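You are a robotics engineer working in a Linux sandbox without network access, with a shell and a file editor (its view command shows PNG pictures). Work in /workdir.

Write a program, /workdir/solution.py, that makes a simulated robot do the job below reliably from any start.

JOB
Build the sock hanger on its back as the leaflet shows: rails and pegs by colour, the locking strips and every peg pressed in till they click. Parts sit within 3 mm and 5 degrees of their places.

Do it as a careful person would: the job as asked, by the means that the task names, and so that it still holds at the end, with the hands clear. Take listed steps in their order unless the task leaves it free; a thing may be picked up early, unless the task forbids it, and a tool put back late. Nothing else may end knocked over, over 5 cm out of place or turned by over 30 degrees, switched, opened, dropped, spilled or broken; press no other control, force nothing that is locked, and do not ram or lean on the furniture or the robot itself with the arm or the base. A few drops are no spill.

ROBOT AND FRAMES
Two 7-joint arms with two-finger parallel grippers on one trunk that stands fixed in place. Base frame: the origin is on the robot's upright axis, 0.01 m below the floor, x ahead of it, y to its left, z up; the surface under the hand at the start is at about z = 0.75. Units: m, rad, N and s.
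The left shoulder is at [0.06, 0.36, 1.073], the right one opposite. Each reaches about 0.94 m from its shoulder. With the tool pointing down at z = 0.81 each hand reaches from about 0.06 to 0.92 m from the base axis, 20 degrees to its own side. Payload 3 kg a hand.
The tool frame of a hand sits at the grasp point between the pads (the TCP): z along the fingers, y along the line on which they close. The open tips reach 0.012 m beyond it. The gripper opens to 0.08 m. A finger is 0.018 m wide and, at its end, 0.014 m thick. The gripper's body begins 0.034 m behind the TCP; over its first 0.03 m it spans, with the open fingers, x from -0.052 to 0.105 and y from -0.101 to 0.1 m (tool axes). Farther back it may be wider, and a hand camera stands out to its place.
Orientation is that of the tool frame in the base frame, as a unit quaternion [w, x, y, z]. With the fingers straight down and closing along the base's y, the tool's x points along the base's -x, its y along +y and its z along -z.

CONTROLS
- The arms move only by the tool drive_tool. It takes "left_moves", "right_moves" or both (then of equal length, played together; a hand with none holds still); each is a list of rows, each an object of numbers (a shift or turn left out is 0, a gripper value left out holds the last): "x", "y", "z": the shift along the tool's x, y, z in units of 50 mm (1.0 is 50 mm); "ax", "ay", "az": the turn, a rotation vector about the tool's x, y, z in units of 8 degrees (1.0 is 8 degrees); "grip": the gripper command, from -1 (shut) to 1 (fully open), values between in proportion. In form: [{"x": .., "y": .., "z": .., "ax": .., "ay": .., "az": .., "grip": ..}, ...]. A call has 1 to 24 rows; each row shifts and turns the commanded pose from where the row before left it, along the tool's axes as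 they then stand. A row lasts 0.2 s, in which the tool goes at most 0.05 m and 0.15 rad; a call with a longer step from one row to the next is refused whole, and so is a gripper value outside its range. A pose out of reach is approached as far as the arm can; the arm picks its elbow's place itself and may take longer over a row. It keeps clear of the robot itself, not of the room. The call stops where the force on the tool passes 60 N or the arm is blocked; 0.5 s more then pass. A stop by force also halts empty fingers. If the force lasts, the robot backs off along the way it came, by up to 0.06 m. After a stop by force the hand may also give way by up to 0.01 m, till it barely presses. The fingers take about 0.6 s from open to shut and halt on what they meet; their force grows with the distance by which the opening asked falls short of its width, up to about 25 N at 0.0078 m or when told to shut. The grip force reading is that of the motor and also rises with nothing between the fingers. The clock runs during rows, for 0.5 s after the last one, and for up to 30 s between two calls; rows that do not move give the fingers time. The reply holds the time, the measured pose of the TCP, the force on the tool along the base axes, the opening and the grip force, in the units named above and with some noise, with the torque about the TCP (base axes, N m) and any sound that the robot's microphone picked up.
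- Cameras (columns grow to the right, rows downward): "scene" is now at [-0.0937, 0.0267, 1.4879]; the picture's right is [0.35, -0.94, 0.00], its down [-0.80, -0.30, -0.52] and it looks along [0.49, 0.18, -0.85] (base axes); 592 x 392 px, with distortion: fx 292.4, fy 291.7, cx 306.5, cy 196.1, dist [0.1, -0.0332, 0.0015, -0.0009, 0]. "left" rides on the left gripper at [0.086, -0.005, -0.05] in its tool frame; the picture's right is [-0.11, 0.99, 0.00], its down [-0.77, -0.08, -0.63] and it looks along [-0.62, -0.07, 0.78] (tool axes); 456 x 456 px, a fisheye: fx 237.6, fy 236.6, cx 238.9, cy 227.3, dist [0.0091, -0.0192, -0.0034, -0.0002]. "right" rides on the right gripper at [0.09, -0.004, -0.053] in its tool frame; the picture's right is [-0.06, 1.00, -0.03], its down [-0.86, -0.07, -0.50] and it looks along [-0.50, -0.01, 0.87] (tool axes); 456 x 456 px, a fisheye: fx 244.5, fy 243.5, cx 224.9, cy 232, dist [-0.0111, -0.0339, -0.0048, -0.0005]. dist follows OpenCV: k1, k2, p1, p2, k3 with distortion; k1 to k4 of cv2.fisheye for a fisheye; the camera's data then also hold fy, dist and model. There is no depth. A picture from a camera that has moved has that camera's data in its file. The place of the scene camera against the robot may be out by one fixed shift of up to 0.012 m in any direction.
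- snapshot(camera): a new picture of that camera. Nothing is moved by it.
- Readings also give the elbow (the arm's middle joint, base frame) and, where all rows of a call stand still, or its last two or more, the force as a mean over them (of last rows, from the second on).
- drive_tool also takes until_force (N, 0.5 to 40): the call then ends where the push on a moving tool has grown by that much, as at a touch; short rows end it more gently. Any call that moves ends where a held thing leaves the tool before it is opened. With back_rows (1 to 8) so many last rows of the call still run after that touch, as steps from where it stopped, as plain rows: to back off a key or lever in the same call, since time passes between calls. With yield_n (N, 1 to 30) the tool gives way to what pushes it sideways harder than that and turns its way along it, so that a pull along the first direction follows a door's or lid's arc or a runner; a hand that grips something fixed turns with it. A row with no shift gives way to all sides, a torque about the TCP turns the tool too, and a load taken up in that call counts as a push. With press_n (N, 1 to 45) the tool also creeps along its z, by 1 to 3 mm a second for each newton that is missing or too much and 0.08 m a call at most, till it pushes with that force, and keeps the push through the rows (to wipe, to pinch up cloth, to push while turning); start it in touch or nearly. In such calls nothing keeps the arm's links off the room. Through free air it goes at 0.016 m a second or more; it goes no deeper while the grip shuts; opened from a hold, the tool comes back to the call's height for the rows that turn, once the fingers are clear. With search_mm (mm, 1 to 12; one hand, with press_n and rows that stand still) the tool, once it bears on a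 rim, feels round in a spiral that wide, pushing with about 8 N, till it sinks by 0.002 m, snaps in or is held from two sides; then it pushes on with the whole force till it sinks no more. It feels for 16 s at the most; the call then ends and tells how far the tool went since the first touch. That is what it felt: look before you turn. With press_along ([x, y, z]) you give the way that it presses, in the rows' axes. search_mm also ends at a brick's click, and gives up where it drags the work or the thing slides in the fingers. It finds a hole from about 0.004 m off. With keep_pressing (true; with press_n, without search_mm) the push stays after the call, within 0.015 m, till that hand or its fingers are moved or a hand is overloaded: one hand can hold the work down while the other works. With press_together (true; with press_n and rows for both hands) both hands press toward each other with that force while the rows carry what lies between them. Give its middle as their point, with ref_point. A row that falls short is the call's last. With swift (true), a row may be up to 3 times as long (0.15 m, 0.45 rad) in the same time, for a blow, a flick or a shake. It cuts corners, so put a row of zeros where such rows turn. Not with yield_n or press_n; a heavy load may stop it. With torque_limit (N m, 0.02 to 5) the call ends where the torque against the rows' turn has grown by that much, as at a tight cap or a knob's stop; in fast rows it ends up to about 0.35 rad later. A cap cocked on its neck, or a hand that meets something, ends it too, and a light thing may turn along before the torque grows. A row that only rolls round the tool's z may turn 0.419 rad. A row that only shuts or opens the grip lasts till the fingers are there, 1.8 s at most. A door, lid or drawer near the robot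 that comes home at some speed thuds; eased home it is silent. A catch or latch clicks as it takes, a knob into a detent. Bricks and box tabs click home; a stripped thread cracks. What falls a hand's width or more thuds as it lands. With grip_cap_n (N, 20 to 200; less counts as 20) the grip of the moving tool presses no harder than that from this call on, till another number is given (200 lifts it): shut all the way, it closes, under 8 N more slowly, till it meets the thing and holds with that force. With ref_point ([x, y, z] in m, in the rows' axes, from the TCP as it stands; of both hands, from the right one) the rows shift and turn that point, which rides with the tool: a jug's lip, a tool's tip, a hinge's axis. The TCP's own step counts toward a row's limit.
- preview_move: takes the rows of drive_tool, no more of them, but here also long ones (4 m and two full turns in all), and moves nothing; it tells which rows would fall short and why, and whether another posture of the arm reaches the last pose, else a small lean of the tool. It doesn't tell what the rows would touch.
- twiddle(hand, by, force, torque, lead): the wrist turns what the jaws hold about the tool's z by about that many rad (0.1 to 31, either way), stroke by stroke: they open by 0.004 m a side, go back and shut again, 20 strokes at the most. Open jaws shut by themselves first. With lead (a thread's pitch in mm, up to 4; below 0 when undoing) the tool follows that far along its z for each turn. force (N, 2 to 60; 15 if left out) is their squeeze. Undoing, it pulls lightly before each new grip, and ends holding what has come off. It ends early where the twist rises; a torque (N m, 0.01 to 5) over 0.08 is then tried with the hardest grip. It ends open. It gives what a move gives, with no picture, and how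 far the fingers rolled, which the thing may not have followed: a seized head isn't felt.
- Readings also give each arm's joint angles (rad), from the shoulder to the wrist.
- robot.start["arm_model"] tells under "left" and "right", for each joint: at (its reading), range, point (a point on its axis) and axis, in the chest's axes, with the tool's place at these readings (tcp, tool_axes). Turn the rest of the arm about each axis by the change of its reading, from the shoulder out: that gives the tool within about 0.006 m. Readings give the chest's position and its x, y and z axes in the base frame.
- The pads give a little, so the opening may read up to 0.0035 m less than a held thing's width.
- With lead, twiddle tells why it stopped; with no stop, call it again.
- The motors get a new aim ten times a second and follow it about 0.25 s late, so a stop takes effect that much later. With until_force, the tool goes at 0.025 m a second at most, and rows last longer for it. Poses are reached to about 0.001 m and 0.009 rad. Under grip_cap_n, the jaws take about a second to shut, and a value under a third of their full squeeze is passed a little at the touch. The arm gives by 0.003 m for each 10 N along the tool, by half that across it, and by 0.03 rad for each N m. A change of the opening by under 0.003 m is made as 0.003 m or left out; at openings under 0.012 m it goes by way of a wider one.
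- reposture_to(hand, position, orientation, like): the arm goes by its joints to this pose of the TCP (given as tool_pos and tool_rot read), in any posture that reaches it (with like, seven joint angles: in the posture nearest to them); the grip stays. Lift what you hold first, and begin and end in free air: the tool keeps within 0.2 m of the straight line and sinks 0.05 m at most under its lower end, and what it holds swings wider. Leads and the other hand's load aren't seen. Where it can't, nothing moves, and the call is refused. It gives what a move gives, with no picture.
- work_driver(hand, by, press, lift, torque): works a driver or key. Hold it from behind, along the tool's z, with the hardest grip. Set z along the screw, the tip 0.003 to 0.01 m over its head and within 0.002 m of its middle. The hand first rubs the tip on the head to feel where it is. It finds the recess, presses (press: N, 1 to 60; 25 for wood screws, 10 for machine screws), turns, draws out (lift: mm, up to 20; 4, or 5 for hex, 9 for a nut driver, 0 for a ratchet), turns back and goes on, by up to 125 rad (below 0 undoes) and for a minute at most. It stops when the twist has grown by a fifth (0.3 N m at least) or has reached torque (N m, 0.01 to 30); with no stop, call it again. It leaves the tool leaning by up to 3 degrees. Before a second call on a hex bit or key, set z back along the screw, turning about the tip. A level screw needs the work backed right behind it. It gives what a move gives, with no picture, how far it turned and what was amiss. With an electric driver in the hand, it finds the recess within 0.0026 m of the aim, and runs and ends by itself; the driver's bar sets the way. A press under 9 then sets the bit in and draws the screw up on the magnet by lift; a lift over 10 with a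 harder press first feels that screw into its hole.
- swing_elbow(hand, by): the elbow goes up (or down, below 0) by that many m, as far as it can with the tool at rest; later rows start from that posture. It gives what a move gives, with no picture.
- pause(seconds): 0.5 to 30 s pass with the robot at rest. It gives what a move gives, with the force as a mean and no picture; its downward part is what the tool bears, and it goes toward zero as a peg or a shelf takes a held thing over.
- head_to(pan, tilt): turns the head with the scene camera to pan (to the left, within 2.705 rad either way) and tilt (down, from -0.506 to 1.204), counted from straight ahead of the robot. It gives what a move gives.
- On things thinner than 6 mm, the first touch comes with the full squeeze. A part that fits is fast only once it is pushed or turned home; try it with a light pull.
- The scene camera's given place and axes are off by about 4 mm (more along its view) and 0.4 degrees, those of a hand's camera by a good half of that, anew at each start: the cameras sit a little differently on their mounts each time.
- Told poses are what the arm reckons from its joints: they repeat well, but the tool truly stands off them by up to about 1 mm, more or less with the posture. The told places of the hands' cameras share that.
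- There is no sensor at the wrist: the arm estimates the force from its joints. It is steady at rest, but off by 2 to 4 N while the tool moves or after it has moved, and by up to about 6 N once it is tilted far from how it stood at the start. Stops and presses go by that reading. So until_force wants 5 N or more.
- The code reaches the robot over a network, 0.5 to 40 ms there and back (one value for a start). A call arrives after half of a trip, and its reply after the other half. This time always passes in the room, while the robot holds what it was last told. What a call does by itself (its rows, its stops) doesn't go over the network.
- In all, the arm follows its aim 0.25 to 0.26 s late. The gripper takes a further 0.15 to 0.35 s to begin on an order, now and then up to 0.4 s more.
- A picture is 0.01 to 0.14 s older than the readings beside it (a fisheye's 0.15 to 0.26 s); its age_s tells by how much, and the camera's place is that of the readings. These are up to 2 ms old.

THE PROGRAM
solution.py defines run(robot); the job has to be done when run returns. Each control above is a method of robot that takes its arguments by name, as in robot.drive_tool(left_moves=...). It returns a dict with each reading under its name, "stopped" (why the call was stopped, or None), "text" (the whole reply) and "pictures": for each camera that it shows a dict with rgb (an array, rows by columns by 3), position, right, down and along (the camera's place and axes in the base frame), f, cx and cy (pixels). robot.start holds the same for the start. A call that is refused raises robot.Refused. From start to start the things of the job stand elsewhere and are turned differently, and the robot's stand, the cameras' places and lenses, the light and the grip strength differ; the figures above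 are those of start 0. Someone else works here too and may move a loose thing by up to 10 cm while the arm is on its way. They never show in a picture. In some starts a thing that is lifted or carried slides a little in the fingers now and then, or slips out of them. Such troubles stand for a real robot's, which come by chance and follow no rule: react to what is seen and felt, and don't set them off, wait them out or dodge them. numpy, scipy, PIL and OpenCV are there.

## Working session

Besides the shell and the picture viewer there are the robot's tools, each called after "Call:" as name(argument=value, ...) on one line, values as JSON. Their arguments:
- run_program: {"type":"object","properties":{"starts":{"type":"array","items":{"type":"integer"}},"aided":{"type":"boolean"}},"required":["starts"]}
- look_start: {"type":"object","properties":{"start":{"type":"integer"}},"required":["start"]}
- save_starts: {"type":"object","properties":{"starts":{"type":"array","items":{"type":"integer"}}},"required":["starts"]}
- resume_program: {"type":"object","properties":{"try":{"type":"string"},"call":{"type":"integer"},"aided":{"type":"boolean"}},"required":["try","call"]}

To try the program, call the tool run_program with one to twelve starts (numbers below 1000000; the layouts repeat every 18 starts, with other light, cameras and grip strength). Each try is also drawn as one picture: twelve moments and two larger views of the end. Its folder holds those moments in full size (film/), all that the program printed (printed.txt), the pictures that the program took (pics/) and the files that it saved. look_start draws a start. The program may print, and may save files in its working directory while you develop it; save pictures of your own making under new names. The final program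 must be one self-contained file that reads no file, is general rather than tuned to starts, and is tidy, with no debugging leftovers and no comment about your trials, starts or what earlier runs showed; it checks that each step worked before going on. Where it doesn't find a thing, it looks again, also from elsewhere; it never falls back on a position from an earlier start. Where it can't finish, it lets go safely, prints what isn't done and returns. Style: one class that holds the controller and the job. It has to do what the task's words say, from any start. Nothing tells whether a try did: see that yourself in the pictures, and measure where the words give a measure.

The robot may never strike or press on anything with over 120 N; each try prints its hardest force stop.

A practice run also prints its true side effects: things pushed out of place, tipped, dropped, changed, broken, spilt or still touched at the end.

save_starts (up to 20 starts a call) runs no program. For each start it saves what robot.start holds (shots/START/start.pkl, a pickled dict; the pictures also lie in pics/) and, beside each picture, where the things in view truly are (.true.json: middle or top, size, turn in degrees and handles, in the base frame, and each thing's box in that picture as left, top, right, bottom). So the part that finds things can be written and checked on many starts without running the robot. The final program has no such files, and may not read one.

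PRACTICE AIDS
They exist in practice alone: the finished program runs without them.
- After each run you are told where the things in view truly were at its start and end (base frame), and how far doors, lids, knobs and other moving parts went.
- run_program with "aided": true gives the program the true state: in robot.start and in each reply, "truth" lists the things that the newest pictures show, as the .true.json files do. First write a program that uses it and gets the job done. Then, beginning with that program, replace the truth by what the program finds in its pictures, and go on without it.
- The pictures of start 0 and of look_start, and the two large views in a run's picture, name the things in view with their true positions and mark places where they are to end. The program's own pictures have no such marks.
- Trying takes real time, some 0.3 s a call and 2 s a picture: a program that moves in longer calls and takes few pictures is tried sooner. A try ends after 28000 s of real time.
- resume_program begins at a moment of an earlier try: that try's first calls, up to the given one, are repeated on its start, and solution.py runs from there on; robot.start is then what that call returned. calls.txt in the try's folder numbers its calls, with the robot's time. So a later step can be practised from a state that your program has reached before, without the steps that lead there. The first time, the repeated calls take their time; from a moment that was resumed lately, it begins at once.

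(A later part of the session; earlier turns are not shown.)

```bash
cd /workdir && cat src/c_reach.py | sed -n 1,5p >/dev/null; sed -n 1,380p src/d_job.py
```

```text
# ---------------------------------------------------------------- the job

def grips(tips, offsets=(0,), pitch=0, roll=0, ends=(0, np.pi)):
    """A choice of grips, in mm and degrees. `tips` maps the fingertips' height over the underside to a cost."""
    return Record(tips=tips, offsets=offsets, pitches=range(-pitch, pitch + 1, 4), rolls=range(-roll, roll + 1, 6), ends=ends)


GRIPS = {
    "rail": grips({3: 0, 5.5: 0.3}, range(-75, 76, 15), 12, 12),
    "strip": grips({3: 0}, range(-100, 101, 20), 12, 12),
    "peg": grips({34: 0, 41: 1.5, 48: 4}, pitch=16),
}
GRIPS_TO_PASS_ON = {  # these leave room for the other hand
    "rail": grips({3: 0}, (-30, -45, -60), roll=12),
    "strip": grips({4: 0}, (-20, -40, -60, -80), roll=12),
    "peg": grips({2.5: 0}, (-16,), ends=(0,)),
}
GRIPS_TO_FETCH = {**GRIPS, "peg": grips({2.5: 0, 5.5: 1}, range(-15, 31, 15), 36, 18)}
ENTRY = {"rail": FRAME_TOP - SLOT_FLOOR, "strip": STUD_HEIGHT, "peg": STEM}  # how deep a part goes in
ON_TABLE = spread(4, 4, 1, 0.2, 0.2, 2)
WIGGLE = ((1, 1, 0), (1, -1, 0), (1, 0, 1), (1, 0, -1), (-1, 0, -1), (-1, 0, 1), (-1, -1, 0), (-1, 1, 0), (0, 0, 0))
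NUDGES = np.array([(0, 0), (0, 0), (0, 0), (1.5, 0), (-1.5, 0), (0, 1.5), (0, -1.5)]) * MM
SAG = 22 * MM  # how far a part can slide down in the fingers and still be held
LOOK_HEIGHT = 50 * MM
LIGHT_PUSH, FIRM_PUSH = 14, 46
GRIP_FORCE = 36
ASKEW = 25 * DEG
AWKWARD, BLOCKED = 9, 60  # the costs beyond which a grip is worth a detour, and isn't tried


class HangerBuilder:
    def __init__(self, robot):
        self.robot = robot
        self.reading = robot.start
        self.hand = None  # the hand at work; the other one is parked
        self.load = self.hold = None  # the part in that hand, and its pose there
        self.mounts = dict.fromkeys((*HANDS, "scene"), np.eye(4))
        self.scale, self.table = 1.0, 0.745
        self.frame, self.block = thing_of("frame", "white"), thing_of("block", "wood")
        self.leaflet, self.tin = thing_of("leaflet", "white"), thing_of("tin", "blue")
        self.rails = [thing_of("rail", colour) for colour in COLOURS]
        self.strips = [thing_of("strip", "orange", number) for number in (1, 2)]
        self.things = [self.frame, self.block, self.leaflet, self.tin, *self.rails, *self.strips]
        self.steps, self.stands = [], []  # the seats step by step, and the holes of the block
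        self.cleared = []  # the places on the table from which parts were taken
        self.clicked = False

    # ------------------------------------------------------------ what is where

    def group(self, base):
        return [base] + [thing for thing in self.things if thing.base is base]

    def others(self, *but):
        return [thing for thing in self.things if thing.pose is not None and thing not in but]

    def size(self, thing):
        return 1.0 if thing in (self.leaflet, self.tin) else self.scale

    def solids(self, *but):
        return [(thing.pose, thing.shape.boxes * self.size(thing)) for thing in self.others(*but)]

    def obstacles(self, *but):
        return np.concatenate([np.zeros((0, 3))] + [carry(thing.pose, thing.shape.skin * self.size(thing))
                                                    for thing in self.others(*but)])

    def room(self, pose, gap, points):
        """How far each box of the hand is from the points and from the table."""
        boxes = hand_boxes(gap)
        return np.minimum(box_distance(points, pose, boxes), (boxes * pose[2, :3]).min(1).sum(1) + pose[2, 3] - self.table)

    def note_pose(self, thing, pose):
        for rider in self.group(thing)[1:]:
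            rider.pose = pose @ inv(thing.pose) @ rider.pose
        thing.pose = pose

    def note_seat(self, part, seat, pose):
        part.seat, part.base, part.pose = seat, seat and (seat.holder.base or seat.holder), pose

    def seat_in(self, holder, kind, colour, x, y, z, yaw=0.0):
        return Record(name=f"{holder.name} {x} {y}", holder=holder, kind=kind, colour=colour,
                      place=level(*np.array([x, y, z]) * self.scale, yaw))

    def free(self, seats):
        return [seat for seat in seats if all(thing.seat is not seat for thing in self.things)]

    def free_holes(self):
        return self.free(sum(self.steps[2:], self.stands))

    # ------------------------------------------------------------ moving

    def read(self, name):
        return self.reading[f"{self.hand}_{name}"]

    def pose(self):
        pose = shift(*self.read("tool_pos"))
        pose[:3, :3] = Rotation.from_quat(np.roll(self.read("tool_rot"), -1)).as_matrix()
        return pose @ TOOL_TO_HAND

    def drive(self, way=(), gap=None, stride=45 * MM, still=0, **options):
        """Moves the hand through the poses. Returns why it was stopped, or None."""
        poses = [self.pose()]
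        for pose in way:
            poses += straight(poses[-1], pose, stride)
        tools = [pose @ TOOL_TO_HAND for pose in poses]
        rows = [dict(zip(ROW_KEYS, (untwist(inv(a) @ b) / ROW_UNITS).tolist())) for a, b in zip(tools, tools[1:])]
        rows += [{} for _ in range(still if rows else max(still, 1))]
        if gap is not None:
            rows[0]["grip"] = float(np.clip(2 * gap / FULLY_OPEN - 1, -1, 1))
        for first in range(0, len(rows), 24):
            self.reading = self.robot.drive_tool(**{f"{self.hand}_moves": rows[first:first + 24]}, **options)
            self.clicked |= any(sound in str(self.reading.get("heard")) for sound in ("snap", "click"))
            if self.reading["stopped"]:
                break
        if self.load:
            self.load.pose = self.pose() @ self.hold
        return self.reading["stopped"]

    def lifted_clear(self, pose, points, gap):
        """The pose, raised till the hand and its load are well clear of the points."""
        points = points[norm(points[:, :2] - pose[:2, 3], axis=1) < 0.27]
        while True:
            pose = within_reach(self.hand, pose)
            room = self.room(pose, gap, points).min()
            if self.load:
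                boxes = self.load.shape.boxes * self.scale + np.array(box(8 * MM, 8 * MM, -SAG, 0.1))
                room = min(room, box_distance(points, pose @ self.hold, boxes).min())
            if room > 12 * MM:
                return pose
            pose = raised(pose, 5 * MM)

    def travel(self, goal, gap=None):
        """Goes to the goal as low as the things on the way allow, and comes to rest there."""
        points, start = self.obstacles(self.load), self.pose()
        way = [self.lifted_clear(pose, points, max(gap or 0, self.read("finger_gap")))
               for pose in sweep(self.hand, start, goal)]
        heights = np.array([max(pose[2, 3], 0 if self.load else self.table + 0.11) for pose in way])
        heights = np.maximum.reduce([heights, np.r_[heights[1:], 0], np.r_[0, heights[:-1]]])
        heights = np.minimum(np.maximum.accumulate(heights), np.maximum.accumulate(heights[::-1])[::-1])
        way = [within_reach(self.hand, at_height(pose, z)) for pose, z in zip(way, heights)]
        stopped = self.drive(way + run_in(within_reach(self.hand, goal)), gap, still=2)
        if stopped and "left the tool" not in stopped:
            raise RuntimeError(f"the {self.hand} arm was stopped on its way")

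    def park(self):
        self.travel(level(*shoulder(self.hand), 65 * DEG * SIDE[self.hand]) @ shift(0.46, 0, -0.03))

    def use(self, hand):
        if self.hand not in (None, hand):
            self.park()
        self.hand = hand

    # ------------------------------------------------------------ looking

    def look(self, camera=None):
        camera = camera or self.hand
        picture = self.robot.snapshot(camera=camera)["pictures"][camera]
        pose = camera_pose(picture) @ self.mounts[camera]
        if camera == "scene":
            return view_of(picture, pose)
        return view_of(picture, pose, self.pose(), self.read("finger_gap"))

    def look_at(self, pose, height=0.15, aside=0.0, yaw=0, pitch=0):
        over = level(*pose[:2, 3], self.table + height, bearing(self.hand, pose) + yaw * DEG)
        self.travel(over @ shift(0.01, aside) @ turn(y=pitch * DEG), None if self.load else FULLY_OPEN)
        return self.look()

    def look_round(self, pose, height, turned):
        return [self.look_at(pose, height, 0, yaw + turned, abs(yaw) / 5) for yaw in (52, 0, -52)]

    def measure(self, thing, views, guess=None, loose=ON_TABLE, radii=(7, 4, 2.5, 2), least=0.4):
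        """Fits a thing, with all that sits in it, near where it is expected. Tells whether it is there."""
        group = self.group(thing)
        result = fit(group, thing.pose if guess is None else guess, views, self.size(thing), loose,
                     self.solids(*group), radii)
        if thing in (self.frame, self.block):
            result.pose = level(*result.pose[:2, 3], self.table, heading(result.pose))
        if result.support > least:
            self.note_pose(thing, result.pose)
        return result.support > least

    def guesses(self, thing, views):
        """Poses on the table at which the views show the thing's outline."""
        colours = {thing.colour} | {member.colour for member in self.group(thing) if member.kind == "strip"}
        chart = top_map(views, colours, self.table + 0.7 * thing.shape.size[2], self.solids(*self.others(self.load)),
                        COLOURS if thing in (self.frame, self.block) else ())
        before = 0.0 if thing.pose is None else heading(thing.pose)
        poses = [level(x, y, self.table, before + wrap(yaw - before, np.pi)) for score, x, y, yaw
                 in matches(chart, thing.shape.boxes * self.size(thing), 4, thing is self.leaflet) if score > 0.35]
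        twins = [other for other in self.others(thing) if (other.kind, other.colour) == (thing.kind, thing.colour)]
        return [pose for pose in poses if apart(pose, self.frame.pose)[0] < (0.9 if thing is self.tin else 0.72)
                and all(apart(pose, twin.pose)[0] > 28 * MM for twin in twins)]

    def search(self, thing, views):
        """Finds a thing anywhere on the table. The views grow by those that this takes."""
        elsewhere, visited = [0.0, 0.25, 0.5, -0.25], []

        def overlooked(pose):
            skin = carry(pose, thing.shape.skin[::5] * self.size(thing))
            return (any(apart(pose, place)[0] < 40 * MM for place in visited)
                    or any(in_sight(view, skin).mean() > 0.85 and apart(view.pose, pose)[0] < 0.4 for view in views))

        while len(visited) < 8:
            for guess in self.guesses(thing, views)[:2]:
                if not overlooked(guess):
                    visited.append(guess)
                    views.append(self.look_at(guess))
                    break
                if self.measure(thing, [view for view in views if view.hand is not None], guess,
                                spread(8, 8, 1, 0.2, 0.2, 3), (12, 8, 5, 3, 2)):
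                    return
            else:
                if not elsewhere:
                    break
                place = shift(y=elsewhere.pop(0) * SIDE[self.hand]) @ self.frame.pose
                views += [self.look_at(place, 0.22), self.look("scene")]
        raise RuntimeError(f"the {thing.name} is nowhere to be seen")

    # ------------------------------------------------------------ the survey

    def spot_frame(self, view):
        """Finds the frame before its size and the table's height are known."""
        chart = top_map([view], ["white"], self.table + FRAME_TOP / 2)
        (_, x, y, yaw), size = max((matches(chart, self.frame.shape.boxes * k, 1)[0], k)
                                   for k in (0.88, 0.94, 1.0, 1.06, 1.12))
        result = fit([self.frame], level(x, y, self.table, yaw), [view], size, spread(8, 8, 0.1, 0.3, 0.3, 3),
                     radii=(10, 7, 4, 2, 2), camera_loose=np.r_[np.full(6, 1e-6), 0.1])
        if result.support > 0.5:
            self.frame.pose, self.scale = result.pose, result.scale
        return result.support > 0.5

    def find_frame(self):
        pan, head_tilt = self.reading["head pan, tilt"]
        for turned in (0.0, 0.35, -0.35):
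            if turned:
                self.reading = self.robot.head_to(pan=pan + turned, tilt=head_tilt)
            if self.spot_frame(self.look("scene")):
                return
        raise RuntimeError("the frame is nowhere to be seen")

    def calibrate(self):
        """Fits the hand camera's mount, the kit's scale and the table's height to views of the frame."""
        views = [self.look_at(self.frame.pose, *where) for where in (
            (0.21, 0, 0, -8), (0.13, 0, -75, 20), (0.11, -0.08, 0, 0), (0.11, 0.08, 0, 0), (0.13, 0, 75, 20),
            (0.08, 0, 20, -12))]
        camera_loose = np.r_[spread(1.6, 1.6, 3, 0.25, 0.25, 0.25), 0.06]
        for view in views:
            if self.spot_frame(view):
                result = fit([self.frame], self.frame.pose, views, self.scale, spread(8, 8, 20, 0.2, 0.2, 3),
                             radii=(14, 10, 6, 3, 2, 2), camera_loose=camera_loose)
                if result.support > 0.6:
                    break
        else:
            raise RuntimeError("the frame can't be measured")
        self.frame.pose, self.scale, self.mounts[self.hand] = result.pose, result.scale, result.mount
        self.table = result.pose[2, 3]
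        for view in views:
            view.pose = view.pose @ result.mount
        return views

    def colour_at(self, points, views, solids=()):
        votes = [np.mean(np.concatenate([[0], *(sample(mask(view, colour), project(view, points))
                                                [in_sight(view, points, solids)] for view in views)]))
                 for colour in COLOURS]
        return COLOURS[np.argmax(votes)] if max(votes) > 0.3 else None

    def find_seats(self, views):
        """Lists the leaflet's steps. The marks on the frame's spine tell which rail goes where."""
        marks = [self.colour_at(carry(self.frame.pose, box_tops([box(4 * MM, 8 * MM, 0, 6 * MM, y=y)]) * self.scale),
                                views) for y in SLOT_Y]
        if set(marks) != set(COLOURS):
            raise RuntimeError("the colour marks on the frame can't be read")
        self.steps = [
            [self.seat_in(self.frame, "rail", colour, 0, y, SLOT_FLOOR) for colour, y in zip(marks, SLOT_Y)],
            [self.seat_in(self.frame, "strip", "orange", x, 0, FRAME_TOP, np.pi / 2) for x in (BEAM_X, -BEAM_X)],
            *([self.seat_in(rail, "peg", rail.colour, x, 0, RAIL[2] - STEM) for x in HOLE_X] for rail in self.rails)]

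    def standing_fit(self, colour, seat, views, solids):
        """The best fit of a peg that stands in the seat."""
        peg, loose = thing_of("peg", colour), spread(0.2, 0.2, 0.1, 0.1, 0.1, 15)
        best = max((fit([peg], seat.holder.pose @ seat.place @ turn(z=yaw * DEG), views, self.scale, loose, solids, (3, 2, 2))
                    for yaw in range(0, 180, 30)), key=lambda result: result.share)
        return Record(**vars(best), shape=peg.shape, seat=seat)

    def pegs_in_block(self, views):
        solids = [(self.block.pose @ stand.place, SHAPES["peg"].boxes * self.scale) for stand in self.stands]
        for i, stand in enumerate(self.stands):
            around = solids[:i] + solids[i + 1:] + self.solids()
            colour = self.colour_at(carry(solids[i][0], [(0, 0, z * MM) for z in range(42, 63, 4)]), views, around)
            if colour:
                peg = thing_of("peg", colour, i + 1)
                self.note_seat(peg, stand, self.standing_fit(colour, stand, views, around).pose)
                yield peg

    def find_pegs(self, views):
        self.stands = [self.seat_in(self.block, "peg", None, x, y, BLOCK[2] - STEM) for x, y in BLOCK_HOLES]
        for turned in (0, 20, -20):
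            self.search(self.block, views)
            views = self.look_round(self.block.pose, 0.17, turned)
            pegs = list(self.pegs_in_block(views)) if self.measure(self.block, views) else []
            if sorted(peg.colour for peg in pegs) == sorted(COLOURS * len(HOLE_X)):
                self.things += pegs
                return
        raise RuntimeError("the pegs can't be made out")

    def survey(self):
        for hand in HANDS:
            self.use(hand)
        self.park()
        self.find_frame()
        overview = self.look("scene")
        self.find_pegs([overview, *self.calibrate()])
        self.tin.pose = next(iter(self.guesses(self.tin, [overview])), None)
        self.use("left")
        views = [self.look("scene"), *self.calibrate()]
        self.find_seats(views[1:])
        views += [self.look_at(shift(0.03, aside) @ self.frame.pose, 0.19) for aside in (0.26, 0.48)]
        for thing in (self.leaflet, *self.rails, *self.strips):
            self.search(thing, views)

    # ------------------------------------------------------------ choosing a grip

    def strain(self, hand, pose, gap, points):
        """A cost that grows as a pose gets hard to reach or comes close to other things."""
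        reach = min(reach_margin(hand, pose), reach_margin(hand, raised(pose, 45 * MM)))
        if reach < 3 * MM:
            return np.inf
        room = self.room(pose, gap, points)
        shortfall = 1 - np.array([reach / (25 * MM), room[:4].min() / (14 * MM), room[4:].min() / (4 * MM)])
        return np.maximum(shortfall, 0) ** 3 @ (3, 8, 5) + 0.1 * abs(wrap(heading(pose) - bearing(hand, pose)))

    def best_grip(self, part, seat=None, source=None, choices=GRIPS):
        """The easiest way to take the part and, if a seat is given, to set it in there with the same hand."""
        choice, width = choices[part.kind], self.width(part)
        source = part.pose if source is None else source
        target = seat.holder.pose @ seat.place if seat else source
        points = self.obstacles(part)
        here, there = (points[norm(points - pose[:3, 3], axis=1) < 0.24] for pose in (source, target))
        best = Record(cost=np.inf)
        for hand, tip, offset, pitch in sorted(product(HANDS, choice.tips, choice.offsets, choice.pitches),
                                               key=lambda option: abs(option[2]) / 30 + abs(option[3]) / 8):
            cost = abs(offset) / 30 + abs(pitch) / 8 + 0.3 * (hand != self.hand) + choice.tips[tip]
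            if cost > best.cost:
                continue
            grip = shift(offset * MM, 0, (tip * self.scale + 12 + min(abs(pitch) / 8, 3)) * MM) @ turn(y=pitch * DEG)
            extra, end = min((self.strain(hand, target @ turn(z=end) @ grip, width + 8 * MM, there) if seat else 0, end)
                             for end in (0, np.pi))
            for start, roll, play in product(choice.ends, choice.rolls, (18, 11, 6)):
                total, gap = cost + extra + abs(roll) / 4 + 8 / play - 8 / 18, width + play * MM
                if total < best.cost:
                    grasp = turn(z=start) @ raised(grip, (gap / 2 + 10 * MM) * abs(roll) * DEG) @ turn(x=roll * DEG)
                    total += self.strain(hand, source @ grasp, gap, here)
                    if total < best.cost:
                        best = Record(cost=total, seat=seat, hand=hand, grasp=grasp, gap=gap,
                                      turned=turn(z=end - start))
        return best

    def direct_plan(self, part, seats, source=None):
        return cheapest(self.best_grip(part, seat, source) for seat in seats)

    def plan_for(self, part, seats):
        """The next move of a part. A peg may have to be stood where the other hand can take it over."""
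        plans = [self.direct_plan(part, seats)]
        if part.kind == "peg" and plans[0].cost > AWKWARD:
            for stand in self.free_holes():
                plans.append(self.best_grip(part, stand))
                if plans[-1].cost < plans[0].cost:
                    plans[-1].cost += (self.direct_plan(part, seats, stand.holder.pose @ stand.place).cost
                                       + 2 + 3 * (stand.colour not in (None, part.colour)))
        return cheapest(plans)

    def onward_plan(self, seats):
        """The easiest of the seats for the part as it is held now."""
        points, gap = self.obstacles(self.load), self.width(self.load) + 8 * MM
        return cheapest(
            Record(cost=self.strain(self.hand, seat.holder.pose @ seat.place @ turned @ inv(self.hold), gap, points),
                   seat=seat, turned=turned) for seat, turned in product(seats, (np.eye(4), HALF_TURN)))

    # ------------------------------------------------------------ handling a part
```

```bash
cd /workdir && sed -n 380,730p src/d_job.py
```

```text
    # ------------------------------------------------------------ handling a part

    def width(self, part):
        return part.shape.size[1] * self.scale

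    def holds(self, part):
        return abs(self.read("finger_gap") - self.width(part)) < 2.5 * MM and self.read("grasp_force") > 8

    def dropped(self):
        return self.load is not None and not self.holds(self.load)

    def take(self, part, plan):
        """Grips the part and lifts it. Tells whether it is in the hand."""
        if plan.cost > BLOCKED:
            raise RuntimeError(f"neither hand can get at the {part.name}")
        expected = part.pose
        self.use(plan.hand)
        self.travel(part.pose @ plan.grasp @ shift(z=LOOK_HEIGHT), plan.gap)
        if self.measure(part.base or part, [self.look()]):
            if np.any(np.array(apart(part.pose, expected)) > (6 * MM, 5 * DEG)):
                return False
            grasp = part.pose @ plan.grasp
            self.drive(run_in(grasp @ shift(z=38 * MM)))
            if self.close_on(part, grasp, plan.gap):
                self.load, self.hold, part.base, part.seat = part, inv(self.pose()) @ part.pose, None, None
                self.lift(16 * MM)
                return True
        elif part.base:
            self.search(part.base, [self.look_at(part.pose)])
            return False
        self.find_again(part)
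        return False

    def close_on(self, part, grasp, gap):
        """Goes in to the grasp and shuts the fingers. Backs out again unless they meet the part."""
        if not self.drive([grasp], until_force=12):
            self.drive(gap=0.0, grip_cap_n=GRIP_FORCE)
            if self.holds(part):
                return True
        self.back_out(gap)
        return False

    def back_out(self, gap, by=50 * MM):
        self.drive(gap=gap)
        self.drive([self.pose() @ shift(z=by)], stride=20 * MM, still=2)

    def seen_in_hand(self, part, view):
        """The held part's pose. A long slide between the pads counts only where it is plain to see.

        A peg is seen edge on, so only its place across the pads is taken from its edges.
        """
        def fitted(guess, play):
            return fit([part], guess, [view], self.scale, spread(play, 0.7, play, 0.4, play, 1), (), (10, 6, 3, 2, 2))

        if part.kind == "peg":
            snug = fitted(part.pose, 0.1)
            return snug.pose if snug.share > 0.5 else part.pose
        snug, slid = fitted(part.pose, 0.7), fitted(part.pose, 5)
        if slid.support < 0.4:
            slid = max((fitted(self.pose() @ turn(y=pitch * DEG) @ self.hold @ shift(x * MM), 6)
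                        for x, pitch in product(range(-96, 97, 12), (0, 8, -8, 16, -16))), key=merit)
        return slid.pose if merit(slid) > merit(snug) + 0.15 else snug.pose

    def home(self, plan):
        """The hand's pose with its load in the seat."""
        return plan.seat.holder.pose @ plan.seat.place @ plan.turned @ inv(self.hold)

    def line_up(self, part, plan, aside=0.0):
        """Brings the held part over its seat and measures both in one view, which it returns."""
        holder = plan.seat.holder
        base = holder.base or holder
        self.travel(raised(self.home(plan), LOOK_HEIGHT) @ shift(y=aside))
        view = self.look()
        if self.holds(part):
            part.pose = self.seen_in_hand(part, view)
            self.hold = inv(self.pose()) @ part.pose
            if not self.measure(base, [view]):
                self.search(base, [self.look_at(base.pose, 0.2)])
            elif holder is not base:
                self.measure(holder, [view], loose=spread(0.5, 0.5, 0.02, 0.01, 0.01, 0.3), radii=(3, 2))
        return view

    def touch(self, home):
        """Lowers the hand till it meets something. Returns how high over home that is."""
        if not self.dropped():
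            self.drive([raised(home, -SAG)], until_force=7)
        return self.pose()[2, 3] - home[2, 3]

    def push_in(self, home, snap=(0, 0)):
        """Pushes straight down, then takes the push off. Returns how high over home the hand stayed.

        The push is firm only where it is resisted between the two heights of `snap`. The arm
        gives way sideways under load, so every step also steers it back over the seat.
        """
        aim, limit = self.pose(), LIGHT_PUSH
        for _ in range(30):
            height, push = self.pose()[2, 3] - home[2, 3], self.read("wrist_force")[2]
            if snap[0] < height < snap[1] and push > 7:
                limit = FIRM_PUSH
            if self.clicked or push > limit or height < -SAG or self.dropped():
                break
            goal = raised(home, height - 2.5 * MM)
            aim = goal @ inv(self.pose()) @ aim
            if self.drive([goal], still=1):
                aim = self.pose()
        self.drive([self.pose() @ inv(aim) @ self.pose()], stride=6 * MM)
        return height

    def press(self, home, snap=(0, 0)):
        self.travel(raised(home, STEM + SAG), None if self.load else 0.0)
        self.touch(home)
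        return self.push_in(home, snap)

    def lift(self, by):
        self.drive([raised(self.pose(), by)], stride=6 * MM)

    def seat_peg(self, peg, plan, firm, misses):
        """Puts the peg's stem into the hole. Tells whether it went in.

        Where the tip shows out of place or has missed the hole, it is first set down beside the
        hole. That tells how far the peg has slid in the fingers; the rest is a swing.
        """
        view, rim = self.line_up(peg, plan, 25 * MM), STEM * self.scale
        if self.holds(peg) and (misses or abs(peg_swing(view, self.hold, self.scale)) > 7 * DEG):
            self.hold = self.hold @ shift(z=rim - self.press(self.home(plan) @ shift(y=6 * MM * self.scale)))
            swing = peg_swing(view, self.hold, self.scale)
            if abs(swing) > (6 if misses else 10) * DEG:
                self.hold = turn(y=swing) @ self.hold
            self.lift(STEM)
        if tilt(self.hold) > ASKEW or not self.holds(peg):
            return False
        nudge = shift(*NUDGES[misses])
        height = self.press(self.home(plan) @ nudge, (-SAG if firm else 1.5 * MM, rim - 0.9 * MM))
        if abs(height) < 2.7 * MM:
            self.hold = inv(nudge) @ self.hold
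        return abs(height) < 2.7 * MM

    def seat_bar(self, bar, plan):
        """Lays a rail or a strip into its seat, wiggling it if it catches. Tells whether it went in."""
        self.line_up(bar, plan)
        home = self.home(plan)
        if self.holds(bar):
            self.travel(raised(home, ENTRY[bar.kind] + SAG))
        for size in (2.5, 3.5, None):
            low = self.touch(home) < 4 * MM
            if not self.holds(bar):
                break
            if low and (self.clicked or tilt(self.seen_in_hand(bar, self.look())) < 1.5 * DEG):
                return self.push_in(home) < 3 * MM
            if size:
                self.drive([bar.pose @ level(x * MM, y * MM, 0, 0.6 * yaw * DEG) @ inv(self.hold)
                            for x, y, yaw in size * np.array(WIGGLE)], stride=3 * MM,
                           press_n=10, press_along=(-(home @ TOOL_TO_HAND)[2, :3]).tolist())
        return False

    def leave(self, part, plan):
        """Lets go of the part in its seat and draws the hand back."""
        self.load = None
        self.note_seat(part, plan.seat, plan.seat.holder.pose @ plan.seat.place @ plan.turned)
        self.back_out(self.width(part) + 8 * MM)

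    def press_home(self, strip):
        """Presses on the strip with the shut fingertips. Tells whether it clicked."""
        points = self.obstacles(strip)
        for x in (0, STUD_Y, -STUD_Y):
            tops = [strip.pose @ level(x * self.scale, 0, STRIP[2] * self.scale + 12 * MM, yaw * DEG)
                    for yaw in range(0, 360, 45)]
            plan = cheapest(Record(cost=self.strain(hand, top, 0.0, points) + (hand != self.hand), hand=hand, top=top)
                            for hand, top in product(HANDS, tops))
            if not self.clicked and plan.cost < AWKWARD:
                self.use(plan.hand)
                self.press(plan.top, (-SAG, 5 * MM))
                self.lift(SAG)
        return self.clicked

    def lies_flush(self, rail):
        views, place = [self.look()], inv(self.frame.pose) @ rail.pose
        seen = self.measure(self.frame, views) and self.measure(rail, views, loose=spread(2, 1, 4, 1, 3, 1))
        return seen and np.all(np.array(apart(self.frame.pose @ place, rail.pose)) < (2.5 * MM, 2 * DEG))

    # ------------------------------------------------------------ a part that has fallen

    def lying_fits(self, part, views):
        """Fits of a part that lies on any face, on the table or across other things."""
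        solids = self.solids(part)
        copies = [Record(**{**vars(view), "masks": {}}) for view in (*views, self.look("scene"))]
        for view, other in product(copies, self.others(part)):
            if other.colour == part.colour or other is self.leaflet:
                blank_out(view, part.colour, carry(other.pose, other.shape.hull * self.size(other)))
        outline = np.array([box(part.shape.size.max() / 2, 8 * MM, 0, 0)]) * self.scale
        found = sorted((*matches(top_map(copies, [part.colour], z, solids), outline, 1)[0], z)
                       for z in self.table + np.arange(8, 45, 9) * MM)
        for (_, x, y, yaw, z), shape, end in product(found[-2:], LYING[part.kind], (0, np.pi)):
            for slope, play in ((0, 0.3), (0, 6), (9, 6), (-9, 6)):
                guess = level(x, y, z, yaw + end) @ turn(y=slope * DEG) @ shift(z=-shape.size[2] / 2)
                result = fit([Record(**{**vars(part), "shape": shape})], guess, views, self.scale,
                             spread(6, 6, 6, play, play, 8), solids, (12, 8, 5, 3, 2, 2))
                if tilt(result.pose) < 40 * DEG and result.pose[2, 3] > self.table - 4 * MM:
                    yield Record(**vars(result), shape=shape, seat=None)

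    def find_again(self, part):
        """Looks for a part that isn't where it should be."""
        self.load = part.base = part.seat = None
        place = part.pose
        holes = [hole for hole in self.free_holes() if part.kind == "peg"
                 and norm((hole.holder.pose @ hole.place - place)[:2, 3]) < 30 * MM]
        for turned in (0, 0, 25, -25):
            views = self.look_round(place, 0.13 if part.kind == "peg" else 0.16, turned)
            for base in (self.frame, self.block):
                self.measure(base, views)
            best = max([*self.lying_fits(part, views),
                        *(self.standing_fit(part.colour, hole, views, self.solids(part)) for hole in holes)],
                       key=lambda result: merit(result) - min(tilt(result.pose), 0.1), default=None)
            if best and merit(best) > 0.8 and norm((best.pose - place)[:2, 3]) < 60 * MM:
                part.shape = best.shape
                self.note_seat(part, best.seat, best.pose)
                return
            place = best.pose if best else place
        raise RuntimeError(f"the {part.name} is nowhere to be seen")

    def set_down(self, part):
        """Lays the held part on a cleared place. A peg that is held upright is leaned over first."""
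        lean = shift(-30 * MM) @ turn(y=35 * DEG) if part.shape is SHAPES["peg"] else np.eye(4)
        ways = list(product((0, 60, -60), range(0, 360, 45))) if part.kind == "peg" else [(0, 0), (0, 180)]
        points, gap = self.obstacles(part), self.width(part) + 18 * MM
        plans = []
        for place, (x, yaw) in product(self.cleared, ways):
            place = place @ level(x * MM, 0, 0, yaw * DEG)
            home = place @ lean @ inv(self.hold)
            again = self.best_grip(part, None, place, GRIPS_TO_PASS_ON).cost
            plans.append(Record(cost=self.strain(self.hand, home, gap, points) + min(again, AWKWARD), home=home))
        plan = cheapest(plans)
        if plan.cost > 2 * AWKWARD:
            raise RuntimeError(f"there is no room to lay the {part.name} down")
        self.travel(raised(plan.home, SAG))
        self.touch(plan.home)
        self.load = None
        self.back_out(gap)

    def hand_over(self, part):
        """Passes a part that lay on a wrong face to the other hand, which takes it from the next face."""
        giver, taker = sorted(HANDS, key=lambda hand: hand != self.hand)
        lying, hold, righted = part.shape, self.hold, part.shape.righted
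        giving = inv(righted.side) @ lying.side @ inv(hold)
        if part.kind == "peg":
            taking = level(0, 0, 41 * MM * self.scale + 12 * MM, np.pi * (giving[0, 2] < -0.5))
        else:
            taking = level(carry(giving, (82 * MM, 0, 0))[0], 0, 16 * MM, np.pi * (giving[0, 0] > 0))
        meeting = shift(0.45, 0, self.table + 0.2)
        meeting[:3, :3] = Rotation.align_vectors([(0, SIDE[giver], 1), (0, SIDE[taker], 1)],
                                                 [giving[:3, 2], taking[:3, 2]])[0].as_matrix()
        self.travel(meeting @ giving)
        if not self.holds(part):
            return False
        wide = self.width(part) + 20 * MM
        part.shape, part.pose = righted, self.pose() @ inv(giving)
        self.hand, self.load, gap = taker, None, self.width(part) + 16 * MM
        self.travel(part.pose @ taking @ shift(z=0.12), gap)
        passed = self.close_on(part, part.pose @ taking, gap)
        if passed:
            self.hand, hold = giver, inv(self.pose()) @ part.pose
        self.back_out(wide, 0.12)
        self.use(taker if passed else giver)
        self.load, self.hold, part.shape = part, hold, righted if passed else lying
        return passed

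    def retrieve(self, part, seats):
        """Takes up a part that lies on a wrong face. Returns a plan once it is held the right way up."""
        plan = self.best_grip(part, choices=GRIPS_TO_PASS_ON)
        passing = plan.cost < AWKWARD
        if not self.take(part, plan if passing else self.best_grip(part, choices=GRIPS_TO_FETCH)):
            return None
        while passing and part.shape.righted:
            passing = self.holds(part) and self.hand_over(part)
        if passing:
            for some in (seats, self.free_holes() if part.kind == "peg" else seats):
                plan = self.onward_plan(some)
                if plan.cost < AWKWARD:
                    return plan
        if self.holds(part):
            self.set_down(part)
        self.find_again(part)
        return None

    # ------------------------------------------------------------ the steps

    def pick_up(self, part, seats):
        """Returns the plan for the part if it got into a hand, else None."""
        if part.shape.righted:
            return self.retrieve(part, seats)
        plan = self.plan_for(part, seats)
        return plan if self.take(part, plan) else None

    def install(self, part, seats):
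        """Puts a part into one of the seats. Where a peg sits loose without a click, the next seat is tried."""
        untried, firm = list(seats), False
        if part.kind != "peg":
            self.cleared.append(part.pose)
        for _ in range(30):
            if not self.load:
                plan = self.pick_up(part, untried)
                if plan is None:
                    continue
                misses, first_hold = 0, self.hold
            firm |= all(seat is plan.seat for seat in untried)
            self.clicked = False
            inside = self.holds(part) and (self.seat_peg(part, plan, firm, misses) if part.kind == "peg"
                                           else self.seat_bar(part, plan))
            misses = 0 if inside else misses + 1
            if self.clicked or (inside and part.kind != "peg"):
                self.leave(part, plan)
                part.done = self.lies_flush(part) if part.kind == "rail" else self.clicked or self.press_home(part)
                if part.done:
                    return
                self.find_again(part)
            elif not self.holds(part):
                self.find_again(part)
            elif inside:
                untried = [seat for seat in untried if seat is not plan.seat] or list(seats)
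                onward = self.onward_plan(untried)
                if onward.cost > AWKWARD / 3 or apart(inv(self.hold), inv(first_hold))[0] > 5 * MM:
                    self.leave(part, plan)
                else:
                    self.lift(STEM + 8 * MM)
                    plan = onward
            else:
                self.lift(ENTRY[part.kind])
                if misses == (len(NUDGES) if part.kind == "peg" else 3) or tilt(self.hold) > ASKEW:
                    self.set_down(part)
                    self.find_again(part)
        raise RuntimeError(f"the {part.name} won't go home")

    def build(self):
        self.survey()
        for step in self.steps:
            while self.free(step):
                choices = [(part, [seat for seat in self.free(step) if (seat.kind, seat.colour) == (part.kind, part.colour)])
                           for part in self.things if not part.done]
                self.install(*min((choice for choice in choices if choice[1]), key=lambda choice: self.direct_plan(*choice).cost))
        self.park()


def cheapest(plans):
    return min(plans, key=lambda plan: plan.cost)


def run(robot):
    HangerBuilder(robot).build()
```

```bash
cd /workdir && cat dev/mk.sh dev/wrap.py dev/x_log.py dev/ed.py dev/tr.py dev/vt.py dev/show.py; cat tmp/z.py; grep -n "def peg_swing" -A16 tmp/src_v3/b_vision.py
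```

```text
#!/bin/sh
# mk.sh [dev class file]: builds solution.py
cd /workdir
if [ -n "$1" ]; then cat src/*.py dev/wrap.py "$@" > solution.py; else cat src/*.py > solution.py; fi
python3 -c "import ast;ast.parse(open('solution.py').read())" && wc -l solution.py


# ================================================================ development only
import pickle as _pickle, traceback as _traceback


class Tap:
    """Logs every call."""
    def __init__(self, robot):
        self._robot, self.start, self.Refused = robot, robot.start, robot.Refused
        self.n, self.last, self.shots, self.tag = 0, robot.start, [], ''
        self.file = open('trace.txt', 'w')

    def note(self, *a):
        print(*a, file=self.file, flush=True)

    def __getattr__(self, name):
        def call(**kw):
            self.n += 1
            try:
                r = getattr(self._robot, name)(**kw)
            except self.Refused as e:
                self.note(self.n, name, 'REFUSED', e)
                raise
            if name == 'snapshot':
                self.shots.append(dict(n=self.n, tag=self.tag, cam=kw['camera'], pic=r['pictures'][kw['camera']], truth=r.get('truth'),
                                       reading={k: v for k, v in self.last.items() if k != 'pictures'}))
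                self.note(self.n, 'snapshot', kw['camera'], '#%d' % (len(self.shots) - 1), self.tag)
            elif 'time' in r:
                self.last = r
                h = kw.get('hand') or ('right' if 'right_moves' in kw else 'left')
                known = set(self.start) | {'truth'}
                extra = {k: v for k, v in r.items() if k not in known and 'joints allow' not in k and 'mean force' not in k and 'stopped in' not in k}
                q = r[h + '_tool_rot']
                p = np.eye(4); p[:3, :3] = Rotation.from_quat(np.roll(q, -1)).as_matrix(); p = p @ TOOL_TO_HAND
                lean = untwist(turn(z=-heading(p)) @ p)[3:5] / DEG
                self.note(self.n, name[:5], h[0], len(kw.get(h + '_moves', ())), {k: v for k, v in kw.items() if 'moves' not in k} or '', 't', r['time'],
                          r[h + '_tool_pos'], 'yaw %.1f lean %.1f %.1f' % (heading(p) / DEG, *lean), 'F', r[h + '_wrist_force'], 'gap', r[h + '_finger_gap'], r[h + '_grasp_force'],
                          ('STOP ' + r['stopped'].replace('the force on the tool changed by as much as was asked', 'FORCE').split('; the commanded')[0][:230]) if r['stopped'] else '', extra or '')
            return r
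        return call


def _six(p):
    return np.array2string(untwist(p) / spread(1, 1, 1, 1, 1, 1), precision=2, suppress_small=True, max_line_width=200)


_fit = fit


def fit(things, guess, views, *a, **k):
    r = _fit(things, guess, views, *a, **k)
    TAP.note('      fit', things[0].colour, things[0].kind, len(things), 'v', len(views), 'at', np.round(r.pose[:3, 3] * 1000, 1), '%.1f' % (heading(r.pose) / DEG), 'd', _six(inv(guess) @ r.pose),
             'sup %.2f share %.2f n %d' % (r.support, r.share, r.count))
    return r


def run(robot):
    global TAP
    TAP = Tap(robot)
    job = Dev(TAP)
    try:
        job.build()
    except Exception:
        TAP.note(_traceback.format_exc()); print(_traceback.format_exc()[-150:])
    finally:
        _pickle.dump(TAP.shots, open('shots.pkl', 'wb'))
        _pickle.dump({k: v for k, v in vars(job).items() if k not in ('robot', 'views')}, open('state.pkl', 'wb'))



class Dev(HangerBuilder):
    def build(self):
        self.log, self.ref, self.seen = [], None, {}
        TAP.log = self.log
        try:
            super().build()
        finally:
            try:
                T = self.robot.snapshot(camera='scene').get('truth') or []
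                self.log.append(' tilts ' + ''.join('%d,' % t['tilt'] for t in T if t['tilt'] > 1))
            except Exception as e:
                print(e)
            print('s%.3f G%d' % (self.scale, getattr(self, 'gmax', 0)), ''.join(self.log))
    def drive(self, *a, **k):
        r = super().drive(*a, **k)
        self.gmax = max(getattr(self, 'gmax', 0), self.read('grasp_force'))
        T = self.reading.get('truth') or []
        if self.load and self.load.kind != 'strip':
            C = [t for t in T if t['name'].startswith(self.load.colour) and t['name'].endswith(self.load.kind)]
            mid = self.load.pose @ shift(z=self.load.shape.size[2] / 2 * self.scale)
            if C:
                t = min(C, key=lambda t: norm(np.array(t['centre']) - mid[:3, 3]))
                e = carry(inv(mid), t['centre']) * 1000
                if norm(e) < 35:
                    TAP.note('        true-believed', np.round(e, 1), 'tilt', t['tilt'], '/ %.1f' % (tilt(self.load.pose) / DEG))
                    p = carry(inv(self.pose()), t['centre']) * 1000
                    if self.ref is None:
                        self.ref = p
                        if t['tilt'] > 2 or abs(e[2]) > 2.8: self.log.append('{kick@%d z%.0f t%d}' % (TAP.n, e[2], t['tilt']))
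                    elif norm(p - self.ref) > 2.6:
                        self.log.append('{slid@%d %.0f %.0f t%d}' % (TAP.n, *(p - self.ref)[::2], t['tilt'])); self.ref = p
        if r and 'left the tool' in r: self.log.append('<OUT@%d>' % TAP.n)
        if 'press_n' in k: self.log.append('w')
        if not self.load: self.ref = None
        if self.reading.get('heard') and 'snap' not in str(self.reading['heard']): self.log.append('<%s@%d>' % (self.reading['heard'], TAP.n))
        return r
    def install(self, part, seats):
        TAP.note('==', part.name); self.log.append(' ' + part.colour[0] + part.kind[0].upper())
        super().install(part, seats)
    def take(self, part, plan):
        TAP.note('-- take', part.name, plan.hand, '%.2f' % plan.cost, _six(plan.grasp), 'gap %.1f' % (plan.gap * 1000), 'to', plan.seat.holder.name, _six(plan.seat.place)); TAP.tag = 'take ' + part.name
        r = super().take(part, plan)
        self.log.append((plan.hand[0] if r else '?') + ('[c%d]' % plan.cost if plan.cost > 9 else ''))
        return r
    def line_up(self, part, plan, *a):
        TAP.tag = 'line ' + part.name
        h0 = self.hold
        r = super().line_up(part, plan, *a)
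        TAP.note('   hold changed', _six(inv(h0) @ self.hold))
        d = untwist(inv(h0) @ self.hold) / spread(1, 1, 1, 1, 1, 1)
        if max(abs(d[::2])) > 1.4: self.log.append('(h %.0f %.0f p%.0f)' % tuple(d[::2]))
        return r
    def push_in(self, home, snap=(0, 0)):
        part = self.load
        e = carry(inv(home), self.pose()[:3, 3]) * 1000
        r = super().push_in(home, snap); TAP.tag = 'after ' + part.name
        TAP.note('   pushed', part.name, '%.1f' % (r * 1000), self.clicked, 'first touch', np.round(e, 1))
        if part.kind == 'peg' and snap == (0, 0): self.log.append('f%.1f' % (STEM * self.scale * 1000 - r * 1000))
        else: self.log.append('!' if self.clicked else '.' if abs(r) < .0027 else '^%.1f@%d' % (r * 1000, TAP.n))
        return r
    def search(self, thing, views):
        TAP.note('-- search', thing.name)
        if len(self.log): self.log.append('(search %s@%d)' % (thing.name, TAP.n))
        return super().search(thing, views)
    def find_again(self, part, *a):
        TAP.note('-- LOST', part.name); self.log.append('(LOST@%d)' % TAP.n); TAP.tag = 'lost ' + part.name
        return super().find_again(part, *a)


_peg_swing = peg_swing
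def peg_swing(*a):
    r = _peg_swing(*a); TAP.note('   swing %.1f' % (r / DEG))
    if abs(r) > 2 * DEG: TAP.log.append('s%.0f' % (r / DEG))
    return r
import re
A,B,C,D='/workdir/src/a_geometry.py','/workdir/src/b_vision.py','/workdir/src/c_reach.py','/workdir/src/d_job.py'
def sub(f,a,b,cnt=1):
    s=open(f).read(); assert s.count(a)>=1,(f,a); assert cnt==0 or s.count(a)==cnt,(f,a,s.count(a)); open(f,'w').write(s.replace(a,b))
def method(name,new,f=D,indent='    '):
    s=open(f).read()
    m=re.search(r'^%sdef %s\(.*?\n(?=\n+(?:%s)?\S|\Z)'%(indent,name,indent),s,re.S|re.M); assert m,name
    open(f,'w').write(s[:m.start()]+new.lstrip('\n')+s[m.end():] if new else s[:m.start()]+s[m.end():].lstrip('\n'))
def func(f,name,new): method(name,new,f,'')
import re,sys
# tr.py run first last  : compact trace between call numbers (first may be a pattern, last a count with +)
L=open(f'/workdir/runs/{sys.argv[1]}/trace.txt').read().split('\n')
a=sys.argv[2]
i=next(k for k,l in enumerate(L) if (l.startswith(a+' ') if a.isdigit() else a in l))
n=int(sys.argv[3]);out=[]
for l in L[i:]:
    if re.match(r'\d',l):
        n-=1
        if n<0: break
    l=re.sub(r" t [\d.]+ "," ",l);l=re.sub(r"\{'until_force': (\d+)\}",r"uf\1",l);l=re.sub(r"STOP stopped in row \d+ \(\w+ hand\): FORCE","STOP",l)
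    l=re.sub(r",? ?'stops so far': '[^']*'","",l).replace('{}','').replace('drive ','').replace('(the readings are from after the stop)','').replace('the force on the tool passed its ','')
    l=re.sub(r"\[(-?0\.\d+), (-?0\.\d+), ([01]\.\d+)\] yaw",lambda m:'%.1f %.1f %.1f y'%tuple(float(x)*1e3 for x in m.groups()),l)
    l=re.sub(r"gap (\S+)",lambda m:'g%.1f'%(float(m[1])*1e3) if float(m[1])<1 else m[0],l).replace(',','').replace('lean ','L')
    l=re.sub(' +',' ',l).replace('[ ','[').replace(' ]',']')
    if 'true-believed' in l and out: out[-1]+=' |'+l.replace('true-believed ','').replace('tilt ','t').replace(' / ','/')
    else: out.append(l)
print('\n'.join(o[:200] for o in out))
import sys,pickle,json,glob,time
sys.path.insert(0,'/workdir/dev'); sys.path.insert(0,'/workdir/tmp')
from sheet import sheet
for f in sorted(glob.glob('/workdir/src/*.py')): exec(compile(open(f).read(),f,'exec'))
np.set_printoptions(precision=2,suppress=True,linewidth=200)
def six(p): return untwist(p)/spread(1,1,1,1,1,1)
def hand_of(r,h):
    q=r[h+'_tool_rot'];P=shift(*r[h+'_tool_pos']);P[:3,:3]=Rotation.from_quat(q[1:]+q[:1]).as_matrix();return P@TOOL_TO_HAND
def overlay(view,things,scale,k=2,solids=(),flip=True):
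    im=cv2.resize(np.clip(view.rgb[...,::-1],0,255).astype(np.uint8),None,fx=k,fy=k,interpolation=cv2.INTER_CUBIC)
    for t,pose in things:
        own=[(pose,t.shape.boxes*scale)] if t.kind=='frame' else []
        P,u,n,kind=usable_edges(view,t.shape.edges,pose,scale,[*own,*solids])
        if not len(P): continue
        off,hit=find_steps(view,t.colour,u,n,kind,2)
        for a,b,o,h in zip(u,n,off,hit):
            p=(a+.5)*k-.5
            col=(0,255,0) if h and abs(o)<.8 else (0,0,255)
            cv2.circle(im,tuple(np.int32(p+.5)),1,col,-1)
            if h: cv2.line(im,tuple(np.int32(p+.5)),tuple(np.int32(p+.5+b*o*k*5)),(255,0,255),1)
    return np.ascontiguousarray(im[::-1,::-1]) if flip else im
def shots(run):
    S=pickle.load(open(f'/workdir/runs/{run}/shots.pkl','rb'));V=[]
    for s in S:
        c=s['cam'];v=view_of(s['pic'],camera_pose(s['pic']),*(() if c=='scene' else (hand_of(s['reading'],c),s['reading'][c+'_finger_gap'])))
        v.tag,v.cam,v.n,v.truth=s['tag'],c,s['n'],s['truth'];V.append(v)
    return V
def bgr(v):
    im=np.clip(v.rgb[...,::-1],0,255).astype(np.uint8)
    return np.ascontiguousarray(im if v.cam=='scene' else im[::-1,::-1])
def calibrated():
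    from truth import truth
    for k,(run,s,q) in pickle.load(open('/workdir/tmp/cal2.pkl','rb')).items():
        V=shots(run)
        for v in V:
            if v.cam!='scene': v.pose=v.pose@q[v.cam].mount
        yield k,s,{h:q[h].pose for h in q},V,truth(k)
def job_of(run):
    j=HangerBuilder.__new__(HangerBuilder);j.__dict__.update(pickle.load(open(f'/workdir/runs/{run}/state.pkl','rb')))
    V=shots(run)
    for v in V: v.pose=v.pose@j.mounts[v.cam]
    for t in j.things: t.shape=SHAPES[t.kind]
    return j,V
exec(open('/workdir/dev/vt.py').read())
# show.py run cols scale idx...
S=pickle.load(open(f'/workdir/runs/{sys.argv[1]}/shots.pkl','rb'))
ims=[]
for i in map(int,sys.argv[4:]):
    im=S[i]['pic']['rgb'][...,::-1]
    im=np.ascontiguousarray(im[:,68:524] if S[i]['cam']=='scene' else im[::-1,::-1]);cv2.putText(im,str(i),(4,16),0,.6,(0,255,255),2);ims.append(im)
sheet(ims,int(sys.argv[2]),'/workdir/tmp/a.png',float(sys.argv[3]))
exec(open('/workdir/dev/vt.py').read())
rows=pickle.load(open('/workdir/tmp/tips.pkl','rb'));last=None
for run,v,c,hold,sc,s,tb in rows:
    if run!=last: print('\n',run[-2:],end=' ');last=run
    print('%s%s%.0f'%(c[0],v.cam[0],peg_swing(v,hold,sc)/DEG),end=' ')
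print()
for run in ('024_start58','024_start55','024_start57','024_start59','024_start60','024_start61','024_start62','024_start63'):
    j,V=job_of(run)
    vs=[v for v in V if v.cam=='right' and v.n<32][-3:]
    j.things=[j.frame,j.block];j.measure(j.block,vs);out=[]
    for p in j.pegs_in_block(vs):
        T=[t for t in vs[1].truth if 'peg' in t['name'] and norm(np.array(t['centre'][:2])-p.pose[:2,3])<.012]
        out.append('%s%s'%(p.colour[0],'%.0f'%wrap(T[0]['yaw']+90-heading(p.pose)/DEG,180) if T else '(%.0f)'%(heading(p.pose)/DEG)))
    print(run[-2:],*out)
260:def peg_swing(view, colour, hold, scale):
261-    """The swing about the TCP that brings a held peg's tip to where the hand's camera sees it."""
262-    axis = project(view, carry(view.hand @ hold, np.outer(np.arange(35, -70, -0.25) * MM, (0, 0, 1))))
263-    down = unit(axis[-1] - axis[0])
264-    tip = axis[np.cumsum(sample(mask(view, colour), axis) - 0.7).argmax()]
265-    tip = tip - down * find_steps(view, colour, tip[None], -down[None], np.array([BY_COLOUR]), 2.5)[0]
266-    foot = np.r_[PEG_FOOT, PEG_FOOT * (-1, 1, 1)] * scale
267-    return min(np.arange(-40, 40, 0.1) * DEG, key=lambda swing: abs(
268-        ((project(view, carry(view.hand @ turn(y=swing) @ hold, foot)) - tip) @ down).max()))
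```

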